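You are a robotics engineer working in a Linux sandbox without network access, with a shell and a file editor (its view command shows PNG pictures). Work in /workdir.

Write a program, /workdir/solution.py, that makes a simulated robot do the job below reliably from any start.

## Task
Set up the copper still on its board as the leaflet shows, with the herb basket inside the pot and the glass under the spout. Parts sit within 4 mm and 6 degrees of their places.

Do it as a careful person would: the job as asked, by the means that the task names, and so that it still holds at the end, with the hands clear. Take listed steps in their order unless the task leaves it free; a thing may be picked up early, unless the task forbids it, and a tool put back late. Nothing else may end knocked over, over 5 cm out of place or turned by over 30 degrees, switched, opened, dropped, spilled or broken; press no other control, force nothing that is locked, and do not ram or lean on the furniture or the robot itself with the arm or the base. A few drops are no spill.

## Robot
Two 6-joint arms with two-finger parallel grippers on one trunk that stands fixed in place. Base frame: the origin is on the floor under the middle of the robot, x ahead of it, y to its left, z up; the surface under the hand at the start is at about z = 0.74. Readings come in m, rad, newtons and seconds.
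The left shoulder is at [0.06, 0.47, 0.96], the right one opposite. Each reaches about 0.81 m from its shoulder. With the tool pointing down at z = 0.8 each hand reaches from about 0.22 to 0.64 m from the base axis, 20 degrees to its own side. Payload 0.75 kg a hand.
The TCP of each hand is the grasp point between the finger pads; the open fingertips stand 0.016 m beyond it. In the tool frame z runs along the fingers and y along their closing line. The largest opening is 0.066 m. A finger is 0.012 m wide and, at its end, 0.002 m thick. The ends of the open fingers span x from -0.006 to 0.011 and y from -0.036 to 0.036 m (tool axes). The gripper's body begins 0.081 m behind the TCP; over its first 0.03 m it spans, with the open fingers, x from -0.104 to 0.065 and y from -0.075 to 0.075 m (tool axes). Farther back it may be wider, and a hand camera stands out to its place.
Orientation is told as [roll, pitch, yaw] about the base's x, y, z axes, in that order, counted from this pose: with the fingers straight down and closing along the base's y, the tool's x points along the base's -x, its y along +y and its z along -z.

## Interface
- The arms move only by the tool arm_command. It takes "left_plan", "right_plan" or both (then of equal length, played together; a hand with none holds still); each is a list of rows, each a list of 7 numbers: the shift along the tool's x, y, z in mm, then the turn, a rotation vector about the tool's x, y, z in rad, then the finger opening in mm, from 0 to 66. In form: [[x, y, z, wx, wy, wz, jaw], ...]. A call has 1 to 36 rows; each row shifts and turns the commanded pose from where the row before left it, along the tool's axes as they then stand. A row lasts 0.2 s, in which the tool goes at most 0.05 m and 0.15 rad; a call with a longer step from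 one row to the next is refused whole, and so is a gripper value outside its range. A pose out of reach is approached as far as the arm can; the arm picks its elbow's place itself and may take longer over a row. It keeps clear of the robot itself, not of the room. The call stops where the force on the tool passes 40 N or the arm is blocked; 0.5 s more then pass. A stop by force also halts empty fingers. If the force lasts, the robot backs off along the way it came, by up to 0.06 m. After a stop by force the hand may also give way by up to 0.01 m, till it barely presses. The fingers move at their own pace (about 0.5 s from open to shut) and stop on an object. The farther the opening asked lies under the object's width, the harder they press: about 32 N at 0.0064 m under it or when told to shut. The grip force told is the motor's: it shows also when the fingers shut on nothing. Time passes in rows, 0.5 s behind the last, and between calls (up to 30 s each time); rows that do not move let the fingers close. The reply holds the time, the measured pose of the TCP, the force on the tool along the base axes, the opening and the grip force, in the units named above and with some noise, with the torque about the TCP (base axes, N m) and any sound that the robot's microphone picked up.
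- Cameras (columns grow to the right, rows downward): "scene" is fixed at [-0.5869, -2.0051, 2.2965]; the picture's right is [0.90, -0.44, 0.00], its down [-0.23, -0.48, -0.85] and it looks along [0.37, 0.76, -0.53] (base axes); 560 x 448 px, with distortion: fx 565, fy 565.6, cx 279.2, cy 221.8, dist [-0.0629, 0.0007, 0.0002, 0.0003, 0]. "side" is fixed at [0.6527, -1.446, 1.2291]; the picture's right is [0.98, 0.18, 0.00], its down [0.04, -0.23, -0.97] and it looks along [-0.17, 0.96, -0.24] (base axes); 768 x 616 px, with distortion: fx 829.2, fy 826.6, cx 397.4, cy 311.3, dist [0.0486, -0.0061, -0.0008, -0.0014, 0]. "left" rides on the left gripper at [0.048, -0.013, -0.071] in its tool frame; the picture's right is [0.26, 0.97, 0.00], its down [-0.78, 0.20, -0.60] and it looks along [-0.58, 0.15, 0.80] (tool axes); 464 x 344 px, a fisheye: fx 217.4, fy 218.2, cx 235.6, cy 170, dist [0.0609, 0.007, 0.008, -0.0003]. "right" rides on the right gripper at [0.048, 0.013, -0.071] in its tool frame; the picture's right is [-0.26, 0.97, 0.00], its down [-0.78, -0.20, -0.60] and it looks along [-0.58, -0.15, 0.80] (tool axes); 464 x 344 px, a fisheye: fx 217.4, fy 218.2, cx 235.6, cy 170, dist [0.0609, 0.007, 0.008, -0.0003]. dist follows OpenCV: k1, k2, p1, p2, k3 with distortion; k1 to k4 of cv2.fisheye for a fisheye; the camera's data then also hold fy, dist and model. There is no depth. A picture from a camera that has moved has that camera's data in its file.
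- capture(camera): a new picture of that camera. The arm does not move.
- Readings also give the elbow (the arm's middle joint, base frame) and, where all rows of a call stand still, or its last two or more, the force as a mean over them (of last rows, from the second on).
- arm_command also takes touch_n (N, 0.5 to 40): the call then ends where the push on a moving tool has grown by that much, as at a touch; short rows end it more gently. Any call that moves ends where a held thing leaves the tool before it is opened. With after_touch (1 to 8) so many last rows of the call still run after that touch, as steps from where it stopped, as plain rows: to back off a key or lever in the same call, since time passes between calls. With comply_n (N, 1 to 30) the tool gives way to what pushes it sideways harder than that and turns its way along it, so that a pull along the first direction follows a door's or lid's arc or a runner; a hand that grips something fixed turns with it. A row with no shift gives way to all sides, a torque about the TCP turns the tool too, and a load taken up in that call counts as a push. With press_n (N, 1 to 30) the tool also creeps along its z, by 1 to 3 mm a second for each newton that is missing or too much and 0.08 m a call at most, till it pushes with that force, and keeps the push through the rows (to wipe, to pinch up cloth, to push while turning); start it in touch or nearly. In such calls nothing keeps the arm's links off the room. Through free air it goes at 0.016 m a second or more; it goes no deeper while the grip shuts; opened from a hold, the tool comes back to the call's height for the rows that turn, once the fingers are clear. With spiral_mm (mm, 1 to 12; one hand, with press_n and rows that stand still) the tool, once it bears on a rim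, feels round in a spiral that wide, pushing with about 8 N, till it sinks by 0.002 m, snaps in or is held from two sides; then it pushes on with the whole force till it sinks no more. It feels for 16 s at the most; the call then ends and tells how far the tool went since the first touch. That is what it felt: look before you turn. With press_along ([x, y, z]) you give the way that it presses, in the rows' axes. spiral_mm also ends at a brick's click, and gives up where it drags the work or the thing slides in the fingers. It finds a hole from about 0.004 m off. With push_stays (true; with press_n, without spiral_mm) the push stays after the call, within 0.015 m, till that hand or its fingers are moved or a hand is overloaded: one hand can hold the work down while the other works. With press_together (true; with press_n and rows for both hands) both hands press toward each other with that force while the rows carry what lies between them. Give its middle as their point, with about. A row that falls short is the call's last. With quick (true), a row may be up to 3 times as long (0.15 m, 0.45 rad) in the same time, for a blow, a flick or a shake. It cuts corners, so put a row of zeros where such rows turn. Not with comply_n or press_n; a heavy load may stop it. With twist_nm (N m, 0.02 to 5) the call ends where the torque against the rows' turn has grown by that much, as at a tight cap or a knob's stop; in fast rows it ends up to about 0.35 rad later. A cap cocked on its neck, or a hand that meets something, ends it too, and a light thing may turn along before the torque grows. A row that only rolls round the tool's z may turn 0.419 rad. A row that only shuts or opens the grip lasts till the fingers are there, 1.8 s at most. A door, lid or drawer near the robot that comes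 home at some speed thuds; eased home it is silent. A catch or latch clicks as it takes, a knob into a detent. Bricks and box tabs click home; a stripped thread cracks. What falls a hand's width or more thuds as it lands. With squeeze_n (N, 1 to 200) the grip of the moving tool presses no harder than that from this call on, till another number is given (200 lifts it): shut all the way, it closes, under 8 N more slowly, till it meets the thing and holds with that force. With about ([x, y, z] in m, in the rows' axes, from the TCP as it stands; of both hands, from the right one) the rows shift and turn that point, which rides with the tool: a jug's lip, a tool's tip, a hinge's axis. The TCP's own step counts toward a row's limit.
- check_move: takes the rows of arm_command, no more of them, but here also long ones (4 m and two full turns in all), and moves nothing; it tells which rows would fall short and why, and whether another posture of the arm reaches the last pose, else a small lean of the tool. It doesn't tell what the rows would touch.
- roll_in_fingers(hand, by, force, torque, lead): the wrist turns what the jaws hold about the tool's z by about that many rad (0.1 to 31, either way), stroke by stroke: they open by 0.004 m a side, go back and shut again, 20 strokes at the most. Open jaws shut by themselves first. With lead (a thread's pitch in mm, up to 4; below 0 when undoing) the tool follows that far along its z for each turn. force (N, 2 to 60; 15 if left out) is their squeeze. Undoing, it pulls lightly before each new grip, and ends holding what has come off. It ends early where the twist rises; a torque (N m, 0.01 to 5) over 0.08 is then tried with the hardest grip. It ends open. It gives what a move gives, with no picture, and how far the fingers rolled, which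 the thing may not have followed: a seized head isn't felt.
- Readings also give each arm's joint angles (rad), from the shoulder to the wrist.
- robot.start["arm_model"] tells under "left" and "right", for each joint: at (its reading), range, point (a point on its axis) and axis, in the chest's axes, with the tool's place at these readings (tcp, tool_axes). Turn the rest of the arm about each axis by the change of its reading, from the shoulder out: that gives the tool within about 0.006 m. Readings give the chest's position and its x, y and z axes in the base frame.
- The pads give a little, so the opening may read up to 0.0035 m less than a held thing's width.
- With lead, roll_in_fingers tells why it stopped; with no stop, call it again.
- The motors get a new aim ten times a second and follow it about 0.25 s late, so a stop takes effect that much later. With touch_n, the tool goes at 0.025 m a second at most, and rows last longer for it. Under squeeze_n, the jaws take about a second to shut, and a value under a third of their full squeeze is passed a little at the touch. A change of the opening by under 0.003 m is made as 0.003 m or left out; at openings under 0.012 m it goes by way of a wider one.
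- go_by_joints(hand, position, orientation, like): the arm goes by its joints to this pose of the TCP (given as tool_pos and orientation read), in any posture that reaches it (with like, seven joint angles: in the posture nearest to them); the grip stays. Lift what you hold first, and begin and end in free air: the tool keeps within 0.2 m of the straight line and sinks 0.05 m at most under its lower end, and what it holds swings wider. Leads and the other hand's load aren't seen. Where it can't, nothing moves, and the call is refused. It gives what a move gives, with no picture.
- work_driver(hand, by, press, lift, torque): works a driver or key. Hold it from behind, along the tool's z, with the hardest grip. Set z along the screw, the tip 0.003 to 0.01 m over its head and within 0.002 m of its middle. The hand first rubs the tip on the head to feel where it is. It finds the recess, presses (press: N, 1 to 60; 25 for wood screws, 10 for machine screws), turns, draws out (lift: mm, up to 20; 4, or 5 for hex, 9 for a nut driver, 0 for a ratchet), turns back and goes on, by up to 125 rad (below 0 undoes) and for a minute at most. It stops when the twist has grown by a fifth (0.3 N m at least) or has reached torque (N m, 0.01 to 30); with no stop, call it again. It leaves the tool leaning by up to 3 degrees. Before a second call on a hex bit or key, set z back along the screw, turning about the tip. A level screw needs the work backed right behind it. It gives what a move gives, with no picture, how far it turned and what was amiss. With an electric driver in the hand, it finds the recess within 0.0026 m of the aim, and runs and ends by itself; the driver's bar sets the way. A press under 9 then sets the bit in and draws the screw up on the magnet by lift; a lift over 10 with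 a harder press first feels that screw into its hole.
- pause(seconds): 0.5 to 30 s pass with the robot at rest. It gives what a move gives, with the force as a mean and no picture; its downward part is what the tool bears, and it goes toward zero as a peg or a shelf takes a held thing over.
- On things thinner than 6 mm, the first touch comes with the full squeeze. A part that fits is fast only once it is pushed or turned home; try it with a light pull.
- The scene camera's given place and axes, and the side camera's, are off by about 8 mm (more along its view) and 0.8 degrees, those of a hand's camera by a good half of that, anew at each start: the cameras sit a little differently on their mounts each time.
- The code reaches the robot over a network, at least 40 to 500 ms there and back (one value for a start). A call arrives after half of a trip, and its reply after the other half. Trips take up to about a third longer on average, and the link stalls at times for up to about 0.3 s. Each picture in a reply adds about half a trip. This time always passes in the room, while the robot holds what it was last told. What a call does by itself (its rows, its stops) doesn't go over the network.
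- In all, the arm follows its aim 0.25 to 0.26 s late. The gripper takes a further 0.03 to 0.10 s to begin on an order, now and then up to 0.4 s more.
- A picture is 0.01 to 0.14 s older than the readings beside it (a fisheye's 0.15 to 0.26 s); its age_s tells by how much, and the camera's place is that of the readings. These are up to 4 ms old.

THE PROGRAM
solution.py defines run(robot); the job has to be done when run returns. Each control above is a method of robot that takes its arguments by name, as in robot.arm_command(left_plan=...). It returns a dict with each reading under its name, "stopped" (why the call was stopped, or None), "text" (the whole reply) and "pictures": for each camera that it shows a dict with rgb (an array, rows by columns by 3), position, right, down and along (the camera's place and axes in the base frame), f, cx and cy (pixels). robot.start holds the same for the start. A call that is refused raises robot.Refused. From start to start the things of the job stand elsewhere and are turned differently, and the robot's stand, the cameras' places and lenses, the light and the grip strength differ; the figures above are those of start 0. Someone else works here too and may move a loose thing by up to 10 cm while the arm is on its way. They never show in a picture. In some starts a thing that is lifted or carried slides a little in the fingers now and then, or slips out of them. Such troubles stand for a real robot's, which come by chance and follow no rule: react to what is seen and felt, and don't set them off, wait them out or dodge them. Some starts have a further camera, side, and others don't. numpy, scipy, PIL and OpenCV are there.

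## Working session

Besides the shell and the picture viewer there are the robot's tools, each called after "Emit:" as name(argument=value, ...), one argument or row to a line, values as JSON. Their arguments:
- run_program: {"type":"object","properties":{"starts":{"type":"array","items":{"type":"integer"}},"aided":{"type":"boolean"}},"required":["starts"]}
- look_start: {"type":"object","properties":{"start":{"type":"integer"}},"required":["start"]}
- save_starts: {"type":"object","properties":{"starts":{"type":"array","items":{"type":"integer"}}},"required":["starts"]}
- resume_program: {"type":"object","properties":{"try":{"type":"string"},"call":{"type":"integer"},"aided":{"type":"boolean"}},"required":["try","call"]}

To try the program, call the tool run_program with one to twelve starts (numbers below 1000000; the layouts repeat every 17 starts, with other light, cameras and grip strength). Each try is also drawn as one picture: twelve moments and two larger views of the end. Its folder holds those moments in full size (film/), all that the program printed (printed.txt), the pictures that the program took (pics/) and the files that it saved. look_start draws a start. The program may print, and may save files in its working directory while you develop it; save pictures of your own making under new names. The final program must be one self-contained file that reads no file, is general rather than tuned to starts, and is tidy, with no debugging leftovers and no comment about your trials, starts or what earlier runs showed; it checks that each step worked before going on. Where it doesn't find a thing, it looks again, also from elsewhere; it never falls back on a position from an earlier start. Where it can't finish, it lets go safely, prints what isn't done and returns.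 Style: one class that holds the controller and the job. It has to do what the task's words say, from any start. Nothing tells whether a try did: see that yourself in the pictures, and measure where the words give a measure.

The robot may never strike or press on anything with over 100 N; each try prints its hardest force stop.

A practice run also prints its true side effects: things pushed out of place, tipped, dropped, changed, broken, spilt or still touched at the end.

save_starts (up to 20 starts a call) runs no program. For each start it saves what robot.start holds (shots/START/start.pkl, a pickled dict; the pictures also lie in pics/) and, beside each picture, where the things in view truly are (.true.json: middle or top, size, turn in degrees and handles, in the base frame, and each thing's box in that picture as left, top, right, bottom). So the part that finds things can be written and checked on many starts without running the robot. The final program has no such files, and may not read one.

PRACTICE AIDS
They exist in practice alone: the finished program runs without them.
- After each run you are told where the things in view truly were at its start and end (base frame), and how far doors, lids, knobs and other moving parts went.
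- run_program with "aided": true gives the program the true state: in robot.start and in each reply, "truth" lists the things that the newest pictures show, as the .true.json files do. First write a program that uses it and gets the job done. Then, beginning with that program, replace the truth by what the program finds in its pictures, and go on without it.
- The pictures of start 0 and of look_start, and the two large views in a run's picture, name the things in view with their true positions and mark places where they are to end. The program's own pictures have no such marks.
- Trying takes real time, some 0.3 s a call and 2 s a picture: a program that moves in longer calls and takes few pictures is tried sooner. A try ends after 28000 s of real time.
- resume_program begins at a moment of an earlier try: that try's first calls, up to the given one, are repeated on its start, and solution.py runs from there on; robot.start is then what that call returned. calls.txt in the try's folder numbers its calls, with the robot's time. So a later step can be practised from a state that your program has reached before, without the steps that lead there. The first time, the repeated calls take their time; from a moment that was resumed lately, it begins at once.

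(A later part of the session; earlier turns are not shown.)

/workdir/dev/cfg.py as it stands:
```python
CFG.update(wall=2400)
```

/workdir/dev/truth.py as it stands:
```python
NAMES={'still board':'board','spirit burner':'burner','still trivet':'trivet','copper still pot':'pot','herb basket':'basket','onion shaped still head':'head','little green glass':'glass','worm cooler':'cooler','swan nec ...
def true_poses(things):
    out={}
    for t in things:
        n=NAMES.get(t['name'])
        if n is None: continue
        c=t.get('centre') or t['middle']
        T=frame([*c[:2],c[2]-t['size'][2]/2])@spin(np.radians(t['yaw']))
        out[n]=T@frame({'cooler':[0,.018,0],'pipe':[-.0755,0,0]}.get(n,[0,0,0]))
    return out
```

```bash
cd /workdir; cat src/6a_belief.py src/6b_find.py
```

```text
# ---------------------------------------------------------------- the job

# Expected errors of an arm: its base, joint zeros, joint sag per N m, joint play, flange,
# a wander that changes with the posture, and the camera's mount.
ARM_ERRORS = block_diag(spread(12, 0.5), np.diag((np.array([1.5, 2.5, 2, 2.5, 3.5, 2.5]) * DEG) ** 2),
                        np.diag((np.array([0.01, 0.4, 0.4, 1.5, 2, 1]) * DEG) ** 2),
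                        np.diag((np.array([0.01, 0.01, 0.01, 0.3, 0.3, 0.3]) * DEG) ** 2),
                        spread(1.5, 0.3), spread(0.7, 0.2), spread(5, 0.5))
PICTURE_ERROR = spread(0.15, 0.1)
SEEN = 0.55  # the share of a part's outline that a picture has to bear out
SEEN_BY = {"basket": 0.5}
SUSPECT = 0.5
FRICTION = 22  # newtons that the force reading may show with nothing touched
KEPT_UPRIGHT = ("burner", "basket")
PARK = {hand: frame([0.3, 0.44 * SIDE[hand], 1.1], aimed(-0.15 * SIDE[hand], 0.3)) for hand in HANDS}
# The left hand's places for a first look round: x, y, z, azimuth and tilt. The first ones face the table's middle.
SURVEY = [(0.47, 0.17, 0.99, -85, 25), (0.39, 0.1, 0.99, -45, 22), (0.36, 0.02, 0.99, -10, 28),
          (0.37, 0.2, 0.97, -15, 3), (0.42, 0.27, 0.97, 55, 15), (0.39, 0.42, 0.97, 10, 5), (0.54, 0.2, 0.97, -5, 25),
          (0.57, 0.43, 0.97, 0, 18), (0.56, 0.38, 0.97, -115, 12), (0.38, 0.4, 0.97, -90, 15)]


class Failure(Exception):
    """A step cannot go on as planned."""


class Impasse(Exception):
    """The job cannot be finished."""


class Lost(Failure):
    """A part is not where it was thought to be."""

    def __init__(self, name):
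        super().__init__(f"the {name} is not where it was")
        self.name = name


class StillBuilder:
    """Controls both arms and builds the still."""

    def __init__(self, robot):
        self.robot = robot
        self.reading = robot.start
        self.slot = {hand: 42 * i + np.arange(42) for i, hand in enumerate(HANDS)}
        self.slot.update({name: 84 + 6 * i + np.arange(6) for i, name in enumerate(SHAPES)})
        self.anchor = {}  # poses of the known parts: in the room, or in the tool frame while held
        self.held_by = {}
        self.clarity = {}
        self.last_seen = {}
        self.suspicion = dict.fromkeys(SHAPES, 0.0)  # grows while pictures do not bear a part out
        self.searches = dict.fromkeys(SHAPES, 0)
        self.unsafe = np.zeros((0, 3))
        self.done = set()
        self.attempt = None  # the hand and the tool frame that the present step is after
        self.shunned = {hand: [] for hand in HANDS}
        self.joints = {hand: self.read_joints(hand) for hand in HANDS}
        self.width = {hand: self.reading[hand + "_grip_width"] for hand in HANDS}
        self.jaw = dict.fromkeys(HANDS, OPEN)
        self.command = {hand: self.read_pose(hand) for hand in HANDS}
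        self.lag = {hand: np.zeros((2, 6)) for hand in HANDS}
        self.rated_mount = {hand: inverse(self.read_pose(hand)) @ camera_frame(self.reading["pictures"][hand])
                            for hand in HANDS}
        self.forget()

    # ------------------------------------------------------------ what is known

    def forget(self):
        self.state = np.zeros(84 + 6 * len(SHAPES))
        self.doubt = block_diag(ARM_ERRORS, ARM_ERRORS, np.zeros((6 * len(SHAPES),) * 2))

    def read_pose(self, hand):
        axes = Rotation.from_euler("xyz", self.reading[hand + "_orientation"]).as_matrix() @ FINGERS_DOWN
        return frame(self.reading[hand + "_tool_pos"], axes)

    def read_joints(self, hand):
        return joints_for(hand, self.read_pose(hand))

    def arm_errors(self, hand):
        return self.state[self.slot[hand]].reshape(7, 6)

    def load_of(self, hand):
        return next((name for name, holder in self.held_by.items() if holder == hand), None)

    def load_torques(self, hand, chain):
        name = self.load_of(hand)
        if name is None:
            return np.zeros(6)
        return torques_of(chain, apply(chain.tool @ self.anchor[name], PARTS[name].centre), PARTS[name].mass)

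    def joint_slack(self, hand, joints):
        """What the arm's weight adds to its joints, and the two terms that it is made of."""
        _, _, sag, play, *_ = self.arm_errors(hand)
        chain = linkage(hand, joints)
        torque = weight_torques(hand, chain) + self.load_torques(hand, chain)
        side = np.tanh(torque / 0.04)
        return sag * torque + play * side, torque, side

    def arm_base(self, hand):
        return frame(SHOULDER[hand]) @ nudge(self.arm_errors(hand)[0]) @ frame(-SHOULDER[hand])

    def tool_slopes(self, hand, joints=None):
        """The true tool frame, and its twist for a change of the state."""
        joints = self.joints[hand] if joints is None else joints
        _, zero, _, _, flange, wander, _ = self.arm_errors(hand)
        slack, torque, side = self.joint_slack(hand, joints + zero)
        chain = linkage(hand, joints + zero + slack)
        axes = chain.tool[:3, :3]
        by_joint = np.c_[np.cross(chain.axes, chain.tool[:3, 3] - chain.points) @ axes, chain.axes @ axes].T
        slopes = np.zeros((6, len(self.state)))
        slopes[:, self.slot[hand][:36]] = np.c_[carried(frame(-SHOULDER[hand]) @ chain.tool), by_joint,
                                                by_joint * torque, by_joint * side, np.eye(6), np.eye(6)]
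        return self.arm_base(hand) @ chain.tool @ nudge(flange + wander), slopes

    def tool(self, hand, joints=None):
        return self.tool_slopes(hand, joints)[0]

    def mount(self, hand):
        return self.rated_mount[hand] @ nudge(self.arm_errors(hand)[6])

    def camera_slopes(self, hand):
        tool, slopes = self.tool_slopes(hand)
        slopes = carried(self.mount(hand)) @ slopes
        slopes[:, self.slot[hand][36:]] = np.eye(6)
        return tool @ self.mount(hand), slopes

    def own_pose(self, name):
        return self.anchor[name] @ nudge(self.state[self.slot[name]])

    def part_slopes(self, name):
        pose, slopes = self.own_pose(name), np.zeros((6, len(self.state)))
        if name in self.held_by:
            tool, slopes = self.tool_slopes(self.held_by[name])
            pose, slopes = tool @ pose, carried(pose) @ slopes
        slopes[:, self.slot[name]] = np.eye(6)
        return pose, slopes

    def pose(self, name):
        return self.part_slopes(name)[0]

    def seen_from(self, hand, name):
        """A part's pose in a camera's frame, and its twist for a change of the state."""
        camera, camera_slopes = self.camera_slopes(hand)
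        pose, slopes = self.part_slopes(name)
        pose = inverse(camera) @ pose
        return pose, slopes - carried(pose) @ camera_slopes

    def fingers_from(self, hand):
        pose, slopes = inverse(self.mount(hand)), np.zeros((6, len(self.state)))
        slopes[:, self.slot[hand][36:]] = -carried(pose)
        return pose, slopes

    def believe(self, name, pose, covariance, hand=None):
        """Starts a part's estimate anew, in the room or in a hand."""
        slot = self.slot[name]
        self.anchor[name], self.state[slot], self.suspicion[name] = pose, 0, 0.0
        self.doubt[slot], self.doubt[:, slot] = 0, 0
        self.doubt[np.ix_(slot, slot)] = covariance
        self.held_by.pop(name, None)
        if hand:
            self.held_by[name] = hand

    def loosen(self, name, covariance):
        self.doubt[np.ix_(self.slot[name], self.slot[name])] += covariance

    def moved_to(self, hand, joints):
        """Notes new joint readings; the arm's wander renews with the way it has gone."""
        kept = np.exp(-np.linalg.norm(joints - self.joints[hand]) / 0.6)
        slot = self.slot[hand][30:36]
        self.state[slot] *= kept
        self.doubt[slot] *= kept
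        self.doubt[:, slot] *= kept
        self.doubt[np.ix_(slot, slot)] += (1 - kept ** 2) * ARM_ERRORS[30:36, 30:36]
        self.joints[hand] = joints

    def absorb(self, fit, predict):
        """Iterated Kalman update with a fit; `predict` gives the fitted pose and its slopes from the state."""
        before = self.state.copy()
        for _ in range(3 if fit.doubt > 5 else 1):
            pose, slopes = predict()
            shared = self.doubt @ slopes.T
            gain = shared @ np.linalg.inv(np.eye(6) + fit.information @ (slopes @ shared + PICTURE_ERROR))
            miss = gap(pose, fit.pose) + slopes @ (self.state - before)
            self.state = before + gain @ (fit.information @ miss + fit.pull)
        self.doubt = self.doubt - gain @ fit.information @ shared.T
        self.doubt = (self.doubt + self.doubt.T) / 2

    def screens(self, hand, without=()):
        """Everything that may hide a part from a hand's camera, in that camera's frame."""
        back = inverse(self.camera_slopes(hand)[0])
        other = OTHER[hand]
        return ([(SHAPES[name], back @ self.pose(name), 0.3 * MM) for name in self.anchor if name not in without]
                + [(model, back @ pose, 2 * MM) for model, pose in hand_pieces(self.tool(other), self.width[other])])

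    def study_fingers(self, hand, view):
        pose, slopes = self.fingers_from(hand)
        fit = fit_shape(view, finger_edges(self.width[hand]), pose, slopes @ self.doubt @ slopes.T + PICTURE_ERROR)
        if fit and fit.support > SEEN:
            self.absorb(fit, lambda: self.fingers_from(hand))

    def study(self, hand, view, names=None):
        """Fits the known parts to a picture, the largest first, and tells for each that is in view how it went."""
        def apparent_size(name):
            middle = apply(self.seen_from(hand, name)[0], middle_of(name))
            return np.linalg.norm(SHAPES[name].high - SHAPES[name].low) / np.linalg.norm(middle)

        sizes = {name: apparent_size(name) for name in self.anchor if names is None or name in names}
        fits = {}
        for name in sorted((name for name in sizes if sizes[name] > 0.16), key=lambda name: -sizes[name]):
            pose, slopes = self.seen_from(hand, name)
            if in_view(view, apply(pose, SHAPES[name].cloud)).mean() < 0.08:
                continue
            fit = fit_shape(view, SHAPES[name], pose, slopes @ self.doubt @ slopes.T + PICTURE_ERROR,
                            self.screens(hand, [name]))
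            if fit and fit.count >= 20:
                fit.good = fit.support > SEEN_BY.get(name, SEEN) - 0.05 * (fit.doubt < 3) and fit.surprise < 9
                if fit.good:
                    self.absorb(fit, lambda: self.seen_from(hand, name))
                fits[name] = fit
        return fits

    def picture(self, hand):
        """Takes a picture; the view keeps the posture in which it was taken."""
        picture = self.robot.capture(camera=hand)["pictures"][hand]
        self.moved_to(hand, joints_for(hand, camera_frame(picture) @ inverse(self.rated_mount[hand])))
        view = make_view(picture)
        view.hand, view.joints = hand, dict(self.joints)
        return view

    def look(self, hand, names=None):
        view = self.picture(hand)
        mask_fingers(view, self.mount(hand), self.width[hand])
        view.fits = self.study(hand, view, names)
        view.camera = self.camera_slopes(hand)[0]
        if any(fit.support > 0.7 for fit in view.fits.values()):
            for name, fit in view.fits.items():
                weight = 2 if name == "board" and fit.count > 100 else min(fit.count / 50, 1)
                self.suspicion[name] = max(self.suspicion[name] + weight * (0.45 - fit.support), 0)
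        if "cooler" in self.held_by and "cooler" in view.fits:
            self.follow_spout(view)
        return view

    def suspects(self):
        return [name for name in self.anchor if self.suspicion[name] > SUSPECT and name not in self.held_by]

    # ------------------------------------------------------------ finding things

    def best_views(self, name, pose, views, count):
        """The views that show a part at a pose best, and for each the other parts in its camera's frame."""
        shown = []
        for view in views:
            local = inverse(view.camera) @ pose
            share = in_view(view, apply(local, SHAPES[name].cloud[::5])).mean()
            if share > 0.35:
                shown.append((share ** 2 / np.linalg.norm(local[:3, 3]), len(shown), view))
        views = [view for _, _, view in sorted(shown, reverse=True)[:count]]
        return views, [[(SHAPES[other], inverse(view.camera) @ self.pose(other), 2 * MM)
                        for other in self.anchor if other != name] for view in views]

    def rate_place(self, name, pose, views, slack):
        """Fits a part near a pose in the views that show it best. Gives their support and the fitted pose."""
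        fits = []
        for view, others in zip(*self.best_views(name, pose, views, 6)):
            prior = self.resting_doubt(name, pose, slack, 1.2 * slack) + spread(0.35 * slack, 0.06 * slack)
            fit = fit_shape(view, SHAPES[name], inverse(view.camera) @ pose, prior, others)
            if fit and fit.count >= 25:
                fits.append((fit.support, view.camera @ fit.pose))
            if len(fits) == 3 or len(fits) == 2 and max(fits[0][0], fits[1][0]) < 0.4:
                break
        if not fits:
            return 0, pose
        found = np.median([gap(pose, fitted) for _, fitted in fits], 0)
        scatter = np.mean([np.linalg.norm(gap(pose, fitted)[:3] - found[:3]) for _, fitted in fits])
        fitted = pose @ nudge(found)
        pose = frame([*fitted[:2, 3], pose[2, 3]]) @ spin(heading(fitted @ inverse(pose))) @ frame(axes=pose[:3, :3])
        support = np.mean([support for support, _ in fits])
        return support - 25 * max(scatter - 2 * MM, 0) - 0.04 * (3 - len(fits)), pose

    def rate_fallen(self, name, pose, views):
        """Like rate_place, for a part that may lie askew and on other things."""
        deviations = np.array([6 * MM] * 3 + [6 * DEG if name == "pipe" else 11 * DEG] * 3)
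        deviations[5] *= {"pipe": 1, "trivet": 3}.get(name, 0)
        pose = fit_in_views(SHAPES[name], pose, *self.best_views(name, pose, views, 4), deviations)
        return self.rate_place(name, pose, views, 2.0)

    def best_turn(self, name, pose, views, step=5 * DEG, reach=np.pi):
        """Turns a nearly round part so that its legs or its spout lie on edges. Also tells how clearly."""
        angles = wrapped(turns_of(name, step))
        angles = angles[np.abs(angles) <= reach]
        scores = np.zeros(len(angles))
        thin = shape(*SHAPES[name].solids[1:] if name == "trivet" else SHAPES[name].solids[2:])
        for view in views:
            local = inverse(view.camera) @ pose
            if np.linalg.norm(local[:3, 3]) > 0.5 or in_view(view, apply(local, SHAPES[name].cloud[::5])).mean() < 0.5:
                continue
            others = [(SHAPES[other], inverse(view.camera) @ self.pose(other), MM)
                      for other in self.anchor if other != name]
            fit = fit_shape(view, shape(SHAPES[name].solids[0]), local, spread([3, 3, 2], [0.5, 0.5, 0.01]), others)
            if not fit or fit.support < 0.45:
                continue
            for i, angle in enumerate(angles):
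                turned_pose = fit.pose @ spin(angle)
                points, normals = visible_edges(view, thin, turned_pose,
                                                others + [(shape(SHAPES[name].solids[0]), fit.pose, MM)], 2.0)
                if len(points):
                    strength = edge_scores(view, turned_pose, points, normals, np.zeros((1, 6)), 1.3)[0]
                    scores[i] += len(points) * (strength - 0.3)
        best = scores.argmax()
        rival = scores[np.abs(wrapped(angles - angles[best], PERIOD[name])) > 5.5 * step].max()
        return pose @ spin(angles[best]), scores[best] - max(rival, 0)

    def follow_spout(self, view):
        """The cooler may spin in the fingers, which only its spout shows."""
        pose = self.pose("cooler")
        found, clarity = self.best_turn("cooler", pose, [view], 2.5 * DEG, 36 * DEG)
        if clarity > 4.5:
            self.anchor["cooler"] = self.own_pose("cooler") @ inverse(pose) @ found
            self.state[self.slot["cooler"]] = 0
            self.loosen("cooler", spread(0, [0, 0, 1.5]))

    def resting_doubt(self, name, pose, shift, turn):
        """The covariance of a part at rest, given deviations in mm and degrees along the table."""
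        loose = 2.0 if lean(pose) > 4 * DEG else 0.8 if name == "pipe" else 0.1
        turn = turn if name in PERIOD or loose > 1 else 0.01
        about_middle = carried(frame(-apply(pose, middle_of(name))) @ pose)
        return about_middle @ spread([shift, shift, loose], [loose, loose, turn]) @ about_middle.T

    def slid_places(self, name, pose, views):
        """The places round a pose, level with it, at which a part's outline lies best on edges."""
        steps, turns = np.arange(-40, 41, 4) * MM, np.arange(-8, 9, 2) * DEG if name in PERIOD else [0]
        twists = np.array([(x, y, 0, 0, 0, turn) for x in steps for y in steps for turn in turns])
        places = []
        for x, y in product((-0.075, 0, 0.075), repeat=2):
            start, scores = frame([x, y, 0]) @ pose, np.zeros(len(twists))
            for view, others in zip(*self.best_views(name, start, views, 4)):
                local = inverse(view.camera) @ start
                points, normals = visible_edges(view, SHAPES[name], local, others, 6.0)
                if len(points) > 8:
                    scores += edge_scores(view, local, points, normals, twists, 3.0) - 0.3
            places.append((scores.max(), start @ nudge(twists[scores.argmax()])))
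        return [pose for _, pose in sorted(places, key=lambda place: -place[0])[:4]]

    def places_of(self, name, views, volume, low, fallen):
        """Where a part may be: a bonus for each place, the support that it needs, the support it has, and the pose."""
        model, least = SHAPES[name], 0.42 if name == "thermometer" else 0.48
        for filling, pose in likely_places(model, stances(name, False), volume, low, 16 if name == "thermometer" else 6):
            if not self.overlaps(name, pose):
                yield 0.3 * filling, least, *self.rate_place(name, pose, views, 4.0)
        if name in self.last_seen:
            for pose in self.slid_places(name, self.last_seen[name], views):
                yield 0.12, least + 0.12, *self.rate_place(name, pose, views, 4.0)
        if fallen and name != "board":
            lying = [raised(pose, height) for pose in stances(name, True) + stances(name, False)[:1]
                     for height in (0, 0.018)]
            for filling, pose in likely_places(model, lying, volume, low, 14):
                yield 0.3 * filling - 0.15, least + 0.08, *self.rate_fallen(name, pose, views)
            if name in PARTS and self.has_seat(name):
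                yield 0.09, least, *self.rate_fallen(name, self.seat(name), views)

    def search(self, names, views, centre=None, fallen=False):
        """Looks for parts in views whose cameras are known, all over the table or round a centre."""
        side = 0.8 if fallen else 0.68
        low, high = np.array([0.2, -side, TABLE + 2 * MM]), np.array([0.86, side, TABLE + 0.15])
        if centre is not None:
            low[:2], high[:2] = centre[:2] - 0.26, centre[:2] + 0.26
        volumes = colour_volumes(views, {COLOUR_OF[name] for name in names}, low, high)
        for name in names:
            places = self.places_of(name, views, self.unexplained(volumes[COLOUR_OF[name]], low), low, fallen)
            found = [(bonus + support, pose) for bonus, needed, support, pose in places
                     if support > needed and not self.overlaps(name, pose)]
            if found:
                pose = max(found, key=lambda place: place[0])[1]
                if name in ("trivet", "cooler"):
                    pose, self.clarity[name] = self.best_turn(name, pose, views)
                self.believe(name, pose, self.resting_doubt(name, pose, 4, 4) + spread(fallen, fallen))

    def unexplained(self, volume, low):
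        """A colour volume without the cells that known parts fill."""
        volume, cells = volume.copy(), np.argwhere(volume > 0.1)
        for name in self.anchor:
            filled = distance_to(SHAPES[name], apply(inverse(self.pose(name)), cells * CELL + low), CELL) < 2 * MM
            volume[tuple(cells[filled].T)] = 0
        return volume

    def overlaps(self, name, pose):
        """Whether a part at this pose would stand inside another."""
        cloud = apply(pose, SHAPES[name].cloud[::3])
        return any((distance_to(SHAPES[other], apply(inverse(self.pose(other)), cloud), MM) < -2 * MM).mean() > 0.12
                   for other in self.anchor if other != name)

    def replay(self, views, names):
        """Fits parts to earlier views, then gives each view its camera anew. Tells how well the fits were borne out."""
        now, supports = dict(self.joints), []
        for view in views:
            for hand in HANDS:
                self.moved_to(hand, view.joints[hand])
            fits = self.study(view.hand, view, names)
            supports += [fit.support for fit in fits.values() if fit.good]
        for view in views:
            self.moved_to(view.hand, view.joints[view.hand])
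            view.camera = self.camera_slopes(view.hand)[0]
        for hand in HANDS:
            self.moved_to(hand, now[hand])
        return sum(supports)

    def find_board(self, views):
        """Tries the likely places of the board in turn; the arms' errors are not known yet."""
        before = self.state.copy(), self.doubt.copy()
        best = (0, None, *before)
        low, high = np.array([0.25, -0.45, TABLE + 2 * MM]), np.array([0.8, 0.45, TABLE + 0.13])
        volume = colour_volumes(views, ["dark wood"], low, high)["dark wood"]
        for _, pose in likely_places(SHAPES["board"], stances("board", False), volume, low, 5):
            for pose in (pose, pose @ spin(np.pi)):
                for order in (views, views[::-1]):
                    self.state, self.doubt = before[0].copy(), before[1].copy()
                    self.believe("board", pose, self.resting_doubt("board", pose, 15, 5))
                    score = self.replay(order, ["board"])
                    if score > best[0]:
                        best = score, pose, self.state, self.doubt
                    if best[0] > 0.62 * len(views):
                        self.anchor["board"], self.state, self.doubt = best[1:]
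                        return
        if best[0] < 0.35 * len(views):
            self.anchor.pop("board", None)
            self.state, self.doubt = before
            raise Failure("the board was not found")
        self.anchor["board"], self.state, self.doubt = best[1:]

    def make_sense(self, views, middle):
        """Finds the board in the views of the table's middle, and then all else."""
        for view in middle:
            self.study_fingers(view.hand, view)
        for view in views:
            mask_fingers(view, self.mount(view.hand), OPEN)
        self.replay(views, [])
        self.find_board(middle)
        self.replay([view for view in views if not any(view is other for other in middle)], ["board"])
        self.replay(views, [])
        for _ in range(2):
            missing = [name for name in COLOUR_OF if name not in self.anchor]
            self.search(missing, views)
            self.replay(views, missing)
```

```bash
cd /workdir; cat src/3_arm.py; cat dev/lg.sh; dev/lg.sh 018_start18 425 500 the | cut -c1-260 | head -120
```

```text
# ---------------------------------------------------------------- the arms

HANDS = ("left", "right")
OTHER = {"left": "right", "right": "left"}
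SIDE = {"left": 1, "right": -1}
SHOULDER = {hand: np.array([0.06, 0.47 * SIDE[hand], 0.96]) for hand in HANDS}
SENSE = {"left": np.array([-1, 1, 1, -1, 1, -1]), "right": np.ones(6)}
UPPER_ARM, FOREARM, WRIST = np.array([0.06, 0, 0.3]), 0.3, 0.2
LINK_RADIUS = 0.052
CROOK = np.arctan2(UPPER_ARM[0], UPPER_ARM[2])
JOINT_LOW = np.array([-3.054, -1.815, 0.035, -3.054, -1.833, -3.054])
JOINT_HIGH = np.array([3.054, 1.222, 3.107, 3.054, 2.199, 3.054])
FINGERS_DOWN = np.diag([-1.0, 1, -1])
OPEN = 0.066


def aimed(azimuth, tilt):
    """Tool axes: fingers down, then tilted toward the azimuth; they close level."""
    return rotation([0, 0, azimuth]) @ rotation([0, -tilt, 0]) @ FINGERS_DOWN


def linkage(hand, joints):
    """The tool frame and, for each joint, its axis and a point on it."""
    q = joints * SENSE[hand]
    waist = rotation([0, 0, q[0]])
    elbow = SHOULDER[hand] + waist @ rotation([0, q[1], 0]) @ UPPER_ARM
    forearm = waist @ rotation([0, q[1] + q[2], 0])
    wrist = elbow + FOREARM * forearm[:, 2]
    rolled = forearm @ rotation([0, 0, q[3]])
    axes = rolled @ rotation([0, q[4], 0]) @ rotation([0, 0, q[5]])
    return SimpleNamespace(
        tool=frame(wrist + WRIST * axes[:, 2], axes), elbow=elbow, wrist=wrist,
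        axes=np.array([UP, waist[:, 1], waist[:, 1], forearm[:, 2], rolled[:, 1], axes[:, 2]]) * SENSE[hand][:, None],
        points=np.array([SHOULDER[hand], SHOULDER[hand], elbow, wrist, wrist, wrist]))


def joints_for(hand, tools):
    """The joint angles for tool frames, elbow up; an unreachable frame gives a straight arm."""
    wrist = tools[..., :3, 3] - WRIST * tools[..., :3, 2] - SHOULDER[hand]
    x, y, z = np.moveaxis(wrist, -1, 0)
    upper = np.linalg.norm(UPPER_ARM)
    bend = np.arccos(np.clip((x * x + y * y + z * z - upper ** 2 - FOREARM ** 2) / (2 * upper * FOREARM), -1, 1))
    waist = np.arctan2(y, x)
    pitch = np.arctan2(np.hypot(x, y), z) - np.arctan2(FOREARM * np.sin(bend), upper + FOREARM * np.cos(bend))
    cw, sw, cp, sp = np.cos(waist), np.sin(waist), np.cos(pitch + bend), np.sin(pitch + bend)
    forearm = np.stack([np.stack(row, -1) for row in
                        [(cw * cp, sw * cp, -sp), (-sw, cw, 0 * cw), (cw * sp, sw * sp, cp)]], -2)
    rest = forearm @ tools[..., :3, :3]
    return SENSE[hand] * np.stack([
        waist, pitch - CROOK, bend + CROOK, np.arctan2(rest[..., 1, 2], rest[..., 0, 2]),
        np.arccos(np.clip(rest[..., 2, 2], -1, 1)), np.arctan2(rest[..., 2, 1], -rest[..., 2, 0])], -1)


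def strain(joints, spare=0.0):
    """How awkward postures are: infinite at the limits, and near a straight elbow or wrist."""
    bend, wrist = joints[..., 2] - CROOK, joints[..., 4]
    room = np.minimum(joints - JOINT_LOW, JOINT_HIGH - joints).min(-1)
    cost = (6 * np.maximum(1.0 - bend, 0) ** 2 + 8 * np.maximum(0.55 - wrist, 0) ** 2 + (room < 0.04)
            + 4 * np.maximum(0.5 - room, 0) ** 2 + np.abs(joints) @ [0, 0, 0, 0.03, 0, 0.02])
    return np.where((bend > 0.36 + spare) & (wrist > 0.2 + spare) & (room > 0.012 + 0.6 * spare), cost, np.inf)


def torques_of(chain, centre, mass):
    arms = centre - chain.points
    return 9.8 * mass * (chain.axes[:, 1] * arms[:, 0] - chain.axes[:, 0] * arms[:, 1])


def weight_torques(hand, chain):
    """What the weight of the links asks of each joint, in N m."""
    return (torques_of(chain, (SHOULDER[hand] + chain.elbow) / 2, 0.8) * (np.arange(6) < 2)
            + torques_of(chain, (chain.elbow + chain.wrist) / 2, 0.8) * (np.arange(6) < 3)
            + torques_of(chain, apply(chain.tool, np.array([-0.01, 0, -0.12])), 0.7))


def servo_lag(weight, load):
    """How far a joint's aim has to lead it: the middle of its band of friction, and half that band's width."""
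    middle = -np.array([0, 2, 2, 0, 1, 0]) - [0, 3.4, 3, 0, 0, 0] * weight - [0, 3.8, 4.4, 100, 27, 96] * load
    band = np.array([2.3, 7.5, 6.5, 2.5, 3, 1]) + [0, 1.85, 0, 0, 0, 0] * np.abs(weight + load)
    return middle / 1000, band / 1000


# The finger on the tool's +y side; y counts from the opening at the fingertips.
FINGER_PIECES = [
    [(-2, 0, 16), (8, 0, 16), (-2, 2, 16), (8, 2, 16), (19, 5.5, -38), (19, 25.7, -38),
     (-27, 7, -54), (-27, 14, -54), (-12, 26, -54), (19, 31, -54)],
    [(x, y, z) for x, z in [(19.5, -38), (24, -45), (26, -52), (24, -58), (0, -58)] for y in (6.5, 31)],
    [(x, y, z) for x in (-28, 20) for y in (7, 34) for z in (-54, -90)],
]
FINGER_EDGES = [  # two ends and the way out of the finger
    [(-1.8, 0, 16), (-26.9, 7, -53), (-1, -1, 0)],
    [(-2, 0, 16), (7.9, 0.1, 16), (0, -1, 1)],
    [(8, 2.1, 16), (18.6, 25.7, -37.9), (1, 1, 0.5)],
    [(9.7, 6.4, -43.6), (4.6, 3.5, -17), (-1, -1, 0)],
]


def finger(side):
    mirror = np.array([1, side, 1])
    model = shape(*[convex(np.array(piece) * mirror) for piece in FINGER_PIECES])
    model.hulls = [np.concatenate([crease[0] for crease in s.creases]) for s in model.solids]
    return model


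def finger_edges(width):
    """The straight edges of both fingers, by which a hand's camera finds its own place."""
    creases = [straight_crease(*(np.array([a, b]) * MM + [0, width / 2, 0]) * [1, side, 1],
                               np.array(out) * [1, side, 1], 1.5 * MM)
               for a, b, out in FINGER_EDGES for side in (1, -1)]
    model = shape(solid([], creases, None, np.zeros(3), np.zeros(3)))
    model.solids = ()
    return model


FINGER = {side: finger(side) for side in (1, -1)}
PALM_PIECES = [  # the rail, the wrist, the camera on its bracket, and the fisheye
    [(x, y, z) for x in (-32, 28) for y in (-75, 75) for z in (-100, -81)],
    [(x, y, z) for x in (-32, 28) for y in (-30, 30) for z in (-215, -100)],
    [(x, y, z) for x, z in [(-30, -112), (-30, -146), (-100, -100), (-112, -128), (-75, -146)] for y in (-23, 23)],
    [(x, y, z) for x, z in [(66, -79), (56, -66), (28, -80), (28, -90), (50, -89)] for y in (-24, 24)],
]
PALM = shape(*map(convex, PALM_PIECES))
PALM_CORNERS = np.concatenate(PALM_PIECES) * MM
FINGER_CORNERS = np.concatenate(FINGER_PIECES) * MM


def hand_pieces(tool, width):
    """The shapes of a hand, each with its frame."""
    return [(PALM, tool)] + [(FINGER[side], tool @ frame([0, side * width / 2, 0])) for side in (1, -1)]


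FINGER_DISTANCE = distance_table(FINGER[1], 1.5 * MM)
PALM_DISTANCE = distance_table(PALM, 2 * MM)


def hand_room(tool, width, points):
    """The least distance of points from a hand."""
    local = apply(inverse(tool), points)
    local = local[((local > PALM.low - 0.03) & (local < [0.095, 0.105, 0.045])).all(1)]
    if not len(local):
        return 0.03
    beside = np.c_[local[:, 0], np.abs(local[:, 1]) - width / 2, local[:, 2]]
    return min(PALM_DISTANCE(local).min(), FINGER_DISTANCE(beside).min())


def finger_corners(width):
    corners = FINGER_CORNERS + [0, width / 2, 0]
    return np.r_[corners, corners * [1, -1, 1]]
#!/bin/bash
# lg.sh RUN from to [keep-regex]
grep -v "!! None" /workdir/runs/$1/log.txt | awk -v a=$2 -v b=$3 '$1>=a && $1<=b' | python3 -c "
import sys,re
keep=sys.argv[1].split(',')
for l in sys.stdin:
    if ' look ' in l:
        h,*r=l.rstrip().split(' | '); w=h.split(); l=' '.join(w[:1]+w[3:4]+[x for x in w[4:] if not re.match(r'[a-z]{3,4}\??\d',x) or x[:3] in keep])+' '+' '.join(r)
    print(l.rstrip().replace('   ',' ')[:170])
" "$4"
425 l grip (51.8 -0.7 118.0) w13.3 seat (0.7 -1.2 1.8) yaw 0.2 lean 0.8 true z922 tilt 1 d(-19.2 -13.1 0.6)
427 r grip (51.8 -0.6 118.0) w13.3 seat (1.1 0.0 -0.6) yaw 0.3 lean 0.7 true z920 tilt 1 d(-18.8 -12.9 0.2)
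428 l grip (51.8 -0.6 118.0) w13.3 seat (1.1 -0.2 -0.5) yaw 0.3 lean 0.7 true z920 tilt 1 d(-18.9 -12.1 0.2)
428 t741 LET_GO right pipe
429 t743 jaw r 27 -> 27.3 F 0.0
430 r seat (0.5 0.3 -0.5) yaw 0.1 lean 0.4 true z920 tilt 0 d(-19.3 -11.6 0.2)
431 t746 INSPECT pipe
432 r seat (0.1 0.7 -0.7) yaw 0.1 lean 0.3 true z920 tilt 0 d(-19.7 -11.2 -0.0)
433 l seat (0.1 0.5 -0.7) yaw 0.1 lean 0.3 true z920 tilt 0 d(-19.8 -11.4 -0.0)
433 t746 ===== thermometer wall 750
433 t746 PICK right thermometer tilt 23 at (0.0 0.0 36.5) from (47.2 -44.6 74.0) q (-0.1 0.5 2.0 0.6 0.6 -1.6)
436 r ther69 lean 0.0 true z740 tilt 0 d(-23.8 -14.2 -0.0)
438 t762  MOVED thermometer (59.0 77.0 0.0) yaw -18.0 tilt 180
438 r ther?8 lean 0.0 true z740 tilt 180 d(-82.8 -91.2 -0.0)
439 r ther?5 lean 0.0 true z740 tilt 180 d(-82.8 -91.2 -0.0)
439 t762 FAIL in pick Lost('the thermometer is not where it was')
439 t762 FAIL in advance Lost('the thermometer is not where it was')
439 t762 RECOVER
440 t764 jaw l 66 -> 66.1 F 0.1
441 t765 jaw r 60 -> 60.3 F 0.1
443 t772 LOSE thermometer
443 t772 FIND_AGAIN thermometer
445 r
445 t776 watch az 27 dip 57 d 0.24
447 r
447 t780 watch az -65 dip 46 d 0.24
449 r
449 t785 watch az 163 dip 63 d 0.24
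452 r
452 t798 watch az 85 dip 32 d 0.24
453 in watch Failure('the left camera finds no place to look from')
453 in watch Failure('the left camera finds no place to look from')
453 t804 PICK right thermometer tilt 73 at (0.0 0.0 36.5) from (72.3 -21.3 77.3) q (0.5 1.1 1.1 -2.2 0.5 1.5)
455 r ther?40 lean 45.5 true z740 tilt 180 d(168.1 142.5 32.6)
456 r ther?38 lean 45.5 true z740 tilt 180 d(168.1 142.5 32.6)
456 t812 FAIL in pick Lost('the thermometer is not where it was')
456 t812 FAIL in advance Lost('the thermometer is not where it was')
456 t812 RECOVER
457 t814 jaw l 66 -> 66.1 F 0.0
458 t816 jaw r 60 -> 60.0 F 0.1
460 t825 LOSE thermometer
460 t825 FIND_AGAIN thermometer
462 r
462 t830 watch az 31 dip 45 d 0.24
464 r
464 t833 watch az -17 dip 42 d 0.24
466 r
466 t838 watch az 70 dip 32 d 0.29
466 t838 LOSE thermometer
466 t838 FAIL in advance Failure('no hand can bring the thermometer to its place')
466 t838 RECOVER
467 t842 jaw l 66 -> 66.1 F 0.1
468 t843 jaw r 66 -> 66.1 F 0.0
470 t850 FIND_AGAIN thermometer
472 l
472 t856 watch az -28 dip 42 d 0.24
473 t860  drive l 1 err (-1.5 -5.0 -0.2) 0.9deg F(-12.4 1.0 -3.6)
474 l
474 t860 watch az -70 dip 32 d 0.29
476 l
476 t866 watch az 5 dip 32 d 0.41
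478 t878  drive l 2 err (4.1 -4.1 4.4) 0.6deg F(10.0 -2.4 -2.1)
479 l
479 t878 watch az -67 dip 18 d 0.28
480 t884  drive l 1 err (0.3 -1.9 -6.4) 1.1deg F(2.8 -2.3 -4.2)
481 t890  drive r 1 err (2.2 -5.5 -3.3) 0.8deg F(6.5 3.8 -2.1)
482 r
482 t890 watch az 55 dip 32 d 0.35
484 r
484 t896 watch az 51 dip 15 d 0.41
484 t896 TOUR
487 l
489 l
491 l
493 l
495 l
497 l
499 l
```

```bash
cd /workdir; cat dev/v.py | head -40; cat dev/tail_log.py | head -150; ls runs/018_start18 runs/018_start18/film | head -40
```

```text
from lib import *
# python v.py RUN call[:crop] ...   overlays of the filter's poses
def load(run,c):
    d=pickle.load(open(f'/workdir/runs/{run}/v/{c}.pkl','rb')); L=d['lens']; L['rgb']=cv2.imdecode(L['rgb'],1)
    v=make_view(L); v.camera=d['camera']; v.d=d; return v
def draw(v,s=2,names=None,dots=True,label=''):
    d=v.d; back=inverse(v.camera); items=[]
    if dots:
      for n,P in d['poses'].items():
        if names and n not in names: continue
        others=[(SHAPES[m],back@Q,.0003) for m,Q in d['poses'].items() if m!=n]
        p,_=visible_edges(v,SHAPES[n],back@P,others,4.0)
        items.append((apply(back@P,p),(0,255,0) if n!=d['active'] else (255,0,255)))
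    return overlay(v,items,s,label)
def crop(v,im,s,point,half):
    u=project(v.lens,apply(inverse(v.camera),np.array(point))); H,W=im.shape[:2]
    x,y=int(W-u[0]*s),int(H-u[1]*s); x=np.clip(x,half,W-half); y=np.clip(y,half,H-half)
    return im[y-half:y+half,x-half:x+half].copy()
if __name__=='__main__':
    run=sys.argv[1]; ims=[]
    for a in sys.argv[2:]:
        a=a.split(':'); v=load(run,a[0].rstrip('n')); dots=not a[0].endswith('n')
        if len(a)==1: ims.append(draw(v,1.5,dots=dots,label=a[0]))
        else:
            s=float(a[3]) if len(a)>3 else 3; P=v.d['poses'][a[1]]
            im=crop(v,draw(v,s,dots=dots),s,apply(P,UP*float(a[2])*MM),250); ims.append(cv2.putText(im,a[0],(5,20),0,.55,(0,255,255),2))
    cols=3 if ims[0].shape[1]<600 else 2
    while len(ims)%cols and len(ims)>cols: ims.append(0*ims[0])
    cv2.imwrite('/workdir/dev/a.png',np.concatenate([np.concatenate(ims[i:i+cols],1) for i in range(0,len(ims),cols)]))
import pickle,time,os,traceback,resource,faulthandler
from sys import exit
np.set_printoptions(precision=1,suppress=True,linewidth=200)
exec(open('/workdir/dev/truth.py').read())
CFG=dict(resume=None,until=None)
exec(open('/workdir/dev/cfg.py').read())
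LOG=open('log.txt','w',buffering=1); T0=time.time(); os.makedirs('v',exist_ok=True); os.makedirs('st',exist_ok=True)
faulthandler.enable(LOG)
class Tap:
    def __init__(s,r): s.r=r; s.start=r.start; s.n=0; s.Refused=r.Refused; s.truth={}; s.fresh={}; s.t=0; s.take(r.start)
    def take(s,r):
        s.t=r.get('t',s.t)
        if r.get('pictures') and 'truth' in r:
            P=true_poses(r['truth']); s.fresh={NAMES[t['name']]:(t,P[NAMES[t['name']]]) for t in r['truth'] if t['name'] in NAMES}; s.moved(); s.truth.update(s.fresh)
    def moved(s):
        B=getattr(StillBuilder,'me',None)
        for n,(t,P) in s.fresh.items():
            if n in s.truth and B and (n!=getattr(B,'active',None) or not getattr(B,'touched',0)):
                t0,P0=s.truth[n]; d=np.array(t['centre'])-t0['centre']
                if np.linalg.norm(d)>.0015 or abs(t['tilt']-t0['tilt'])>2: say('   MOVED',n,V(d),'yaw',t['yaw']-t0['yaw'],'tilt',t['tilt'])
    def __getattr__(s,k):
        def f(**a):
            r=getattr(s.r,k)(**a); s.n+=1; s.take(r)
            extra=[l for l in r['text'].split('\n') if not l.startswith(('left_','right_','t:','chest','head pan','taken','stops so far')) and 'joints allow' not in l and l.strip()]
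            if r.get('stopped') or extra: say('   !!',r.get('stopped'),extra)
            return r
        return f
def say(*a): print(f'{TAP.n} t{TAP.t:.0f}',*a,file=LOG)
def V(x,k=1e3): return '('+' '.join(f'{v*k:.1f}' for v in np.ravel(x))+')'
def wrap(name,before=None,after=None):
    f=getattr(StillBuilder,name)
    def g(B,*a,**k):
        if before: before(B,*a,**k)
        try: r=f(B,*a,**k)
        except Failure as e: say('  FAIL in',name,repr(e)); raise
        if after: after(B,r,*a,**k)
        return r
    setattr(StillBuilder,name,g)
def tilt_of(T): return np.degrees(np.arccos(-T[2,2]))
def after_look(B,v,hand,names=None):
    n=getattr(B,'active',None); s=f' look {hand[0]} '+' '.join(f"{m[:4]}{'' if f.good else '?'}{f.support*100:.0f}"+(f'/{f.surprise:.0f}' if f.surprise>4.5 else '') for m,f in v.fits.items())
    if n in B.anchor:
        P=B.pose(n)
        if n in B.held_by: s+=f' | grip {V(apply(inverse(B.own_pose(n)),PAD))} w{B.width[B.held_by[n]]*1e3:.1f}'
        if all(m in B.anchor for m in [PARTS[n].support]+['cooler']*(n=='pipe')):
            S=B.seat(n)
            if np.linalg.norm((P-S)[:3,3])<.07: s+=f' | seat {V((P-S)[:3,3])}'+(f' yaw {np.degrees(wrapped(heading(P)-heading(S),PERIOD[n])):.1f}' if n in PERIOD else '')
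        s+=f' lean {np.degrees(lean(P)):.1f}'
        if n in TAP.fresh: t,Q=TAP.fresh[n]; s+=f" | true z{Q[2,3]*1e3:.0f} tilt {t['tilt']} d{V((P-Q)[:3,3])}"
    say(s)
    L=dict(v.lens); L['rgb']=cv2.imencode('.png',L['rgb'])[1]
    pickle.dump(dict(lens=L,hand=hand,camera=v.camera,mount=B.mount(hand),poses={m:B.pose(m) for m in B.anchor},tools={h:B.tool(h) for h in HANDS},width=dict(B.width),joints=v.joints,truth=TAP.fresh,fits={m:(f.support,f.count,f.good,f.pose) for m,f in v.fits.items()},active=n),open(f'v/{TAP.n}.pkl','wb'))
def save(B,tag): pickle.dump(({k:v for k,v in B.__dict__.items() if k not in('robot',)},TAP.n,TAP.truth),open(f'st/{tag}.pkl','wb'))
def before_advance(B,name='review'):
    if getattr(B,'active',None)!=name: B.active=name if name in PARTS else None; B.touched=0; save(B,name); say('=====',name,f'wall {time.time()-T0:.0f}')
    save(B,f'c{TAP.n}')
    if time.time()-T0>CFG.get('wall',2400) or CFG['until']==name: raise SystemExit
def after_drive(B,r,hand,stages,*a,**k):
    e=gap(stages[-1][-1],B.tool(hand)); F=B.reading[hand+'_force']
    if np.linalg.norm(e[:3])>.005 or np.linalg.norm(F)>25 or CFG.get('moves'): say(f'   drive {hand[0]} {len(stages)} err {V(B.tool(hand)[:3,:3]@e[:3])} {np.degrees(np.linalg.norm(e[3:])):.1f}deg F{V(F,1)}')
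DR=[]
def before_drive(B,hand,stages,pace=1,learn=True): DR.append(dict(n=TAP.n,hand=hand,q0=B.joints[hand].copy(),want=B.reading_for(hand,stages[-1][-1]),lag=B.lag[hand].copy(),load=B.load_of(hand),own=B.load_of(hand) and B.own_pose(B.load_of(hand)),pace=pace,learn=learn))
def after_drive2(B,r,hand,*a,**k): DR[-1].update(q1=B.joints[hand].copy(),cmd=B.command[hand],F=B.reading[hand+'_force'])
wrap('drive',before_drive,after_drive2)
wrap('look',after=after_look); wrap('advance',before_advance); wrap('review',before_advance); wrap('drive',after=after_drive)
wrap('pick',lambda B,h,n,i:say('PICK',h,n,f'tilt {tilt_of(B.pose(n)@PARTS[n].frames[i]):.0f} at',V(apply(PARTS[n].frames[i],PAD)),'from',V(B.pose(n)[:3,3],100),'q',V(B.postures(h,B.pose(n)@PARTS[n].frames[i]),1)))
wrap('set_jaw',lambda B,*a,**k:setattr(B,'touched',1),after=lambda B,r,h,o,**k:say(f'  jaw {h[0]} {o*1e3:.0f} -> {B.width[h]*1e3:.1f} F',B.reading[h+'_grip_force']))
wrap('watch',after=lambda B,v,h,t,*a,**k:say(f'  watch az {np.degrees(np.arctan2(v.way[1],v.way[0])):.0f} dip {np.degrees(np.arcsin(-v.way[2])):.0f} d {np.linalg.norm(v.camera[:3,3]-t):.2f}'))
for m in ('insert','lower','set_down','find_again','let_go','survey','recover','inspect','lose','tour','put_away','measure'): wrap(m,lambda B,*a,m=m,**k:say(m.upper(),*[x for x in a if isinstance(x,str)]))
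def run(robot):
    global TAP
    TAP=Tap(robot); B=StillBuilder.me=StillBuilder.__new__(StillBuilder)
    if CFG['resume']:
        D,TAP.n,TAP.truth=pickle.load(open(CFG['resume'],'rb')); B.__dict__.update(dict(suspicion=dict.fromkeys(SHAPES,0.),searches=dict.fromkeys(SHAPES,0),unsafe=np.zeros((0,3)),done=set(),shunned={h:[] for h in HANDS})); B.__dict__.update(D); B.robot=TAP; B.active=None
        StillBuilder.take_control=lambda *a:None; first=StillBuilder.survey
        def skip(B): StillBuilder.survey=first
        StillBuilder.survey=skip
    else: B.__init__(TAP)
    try: B.build()
    except SystemExit: pass
    except BaseException: traceback.print_exc(file=LOG); print(traceback.format_exc()[-300:])
    save(B,'end'); pickle.dump(DR,open('st/drives.pkl','wb')); say("END",f"wall {time.time()-T0:.0f} mem {resource.getrusage(0).ru_maxrss//1024}"); print('home:',sum(B.is_home(n) for n in PARTS),f'wall {time.time()-T0:.0f}')
runs/018_start18:
calls.txt
film
film.png
log.txt
pics
printed.txt
solution.py
st
v

runs/018_start18/film:
00_0s.png
01_48s.png
02_94s.png
03_150s.png
04_219s.png
05_317s.png
06_435s.png
07_608s.png
08_850s.png
09_994s.png
10_1165s.png
11_1351s.png
```

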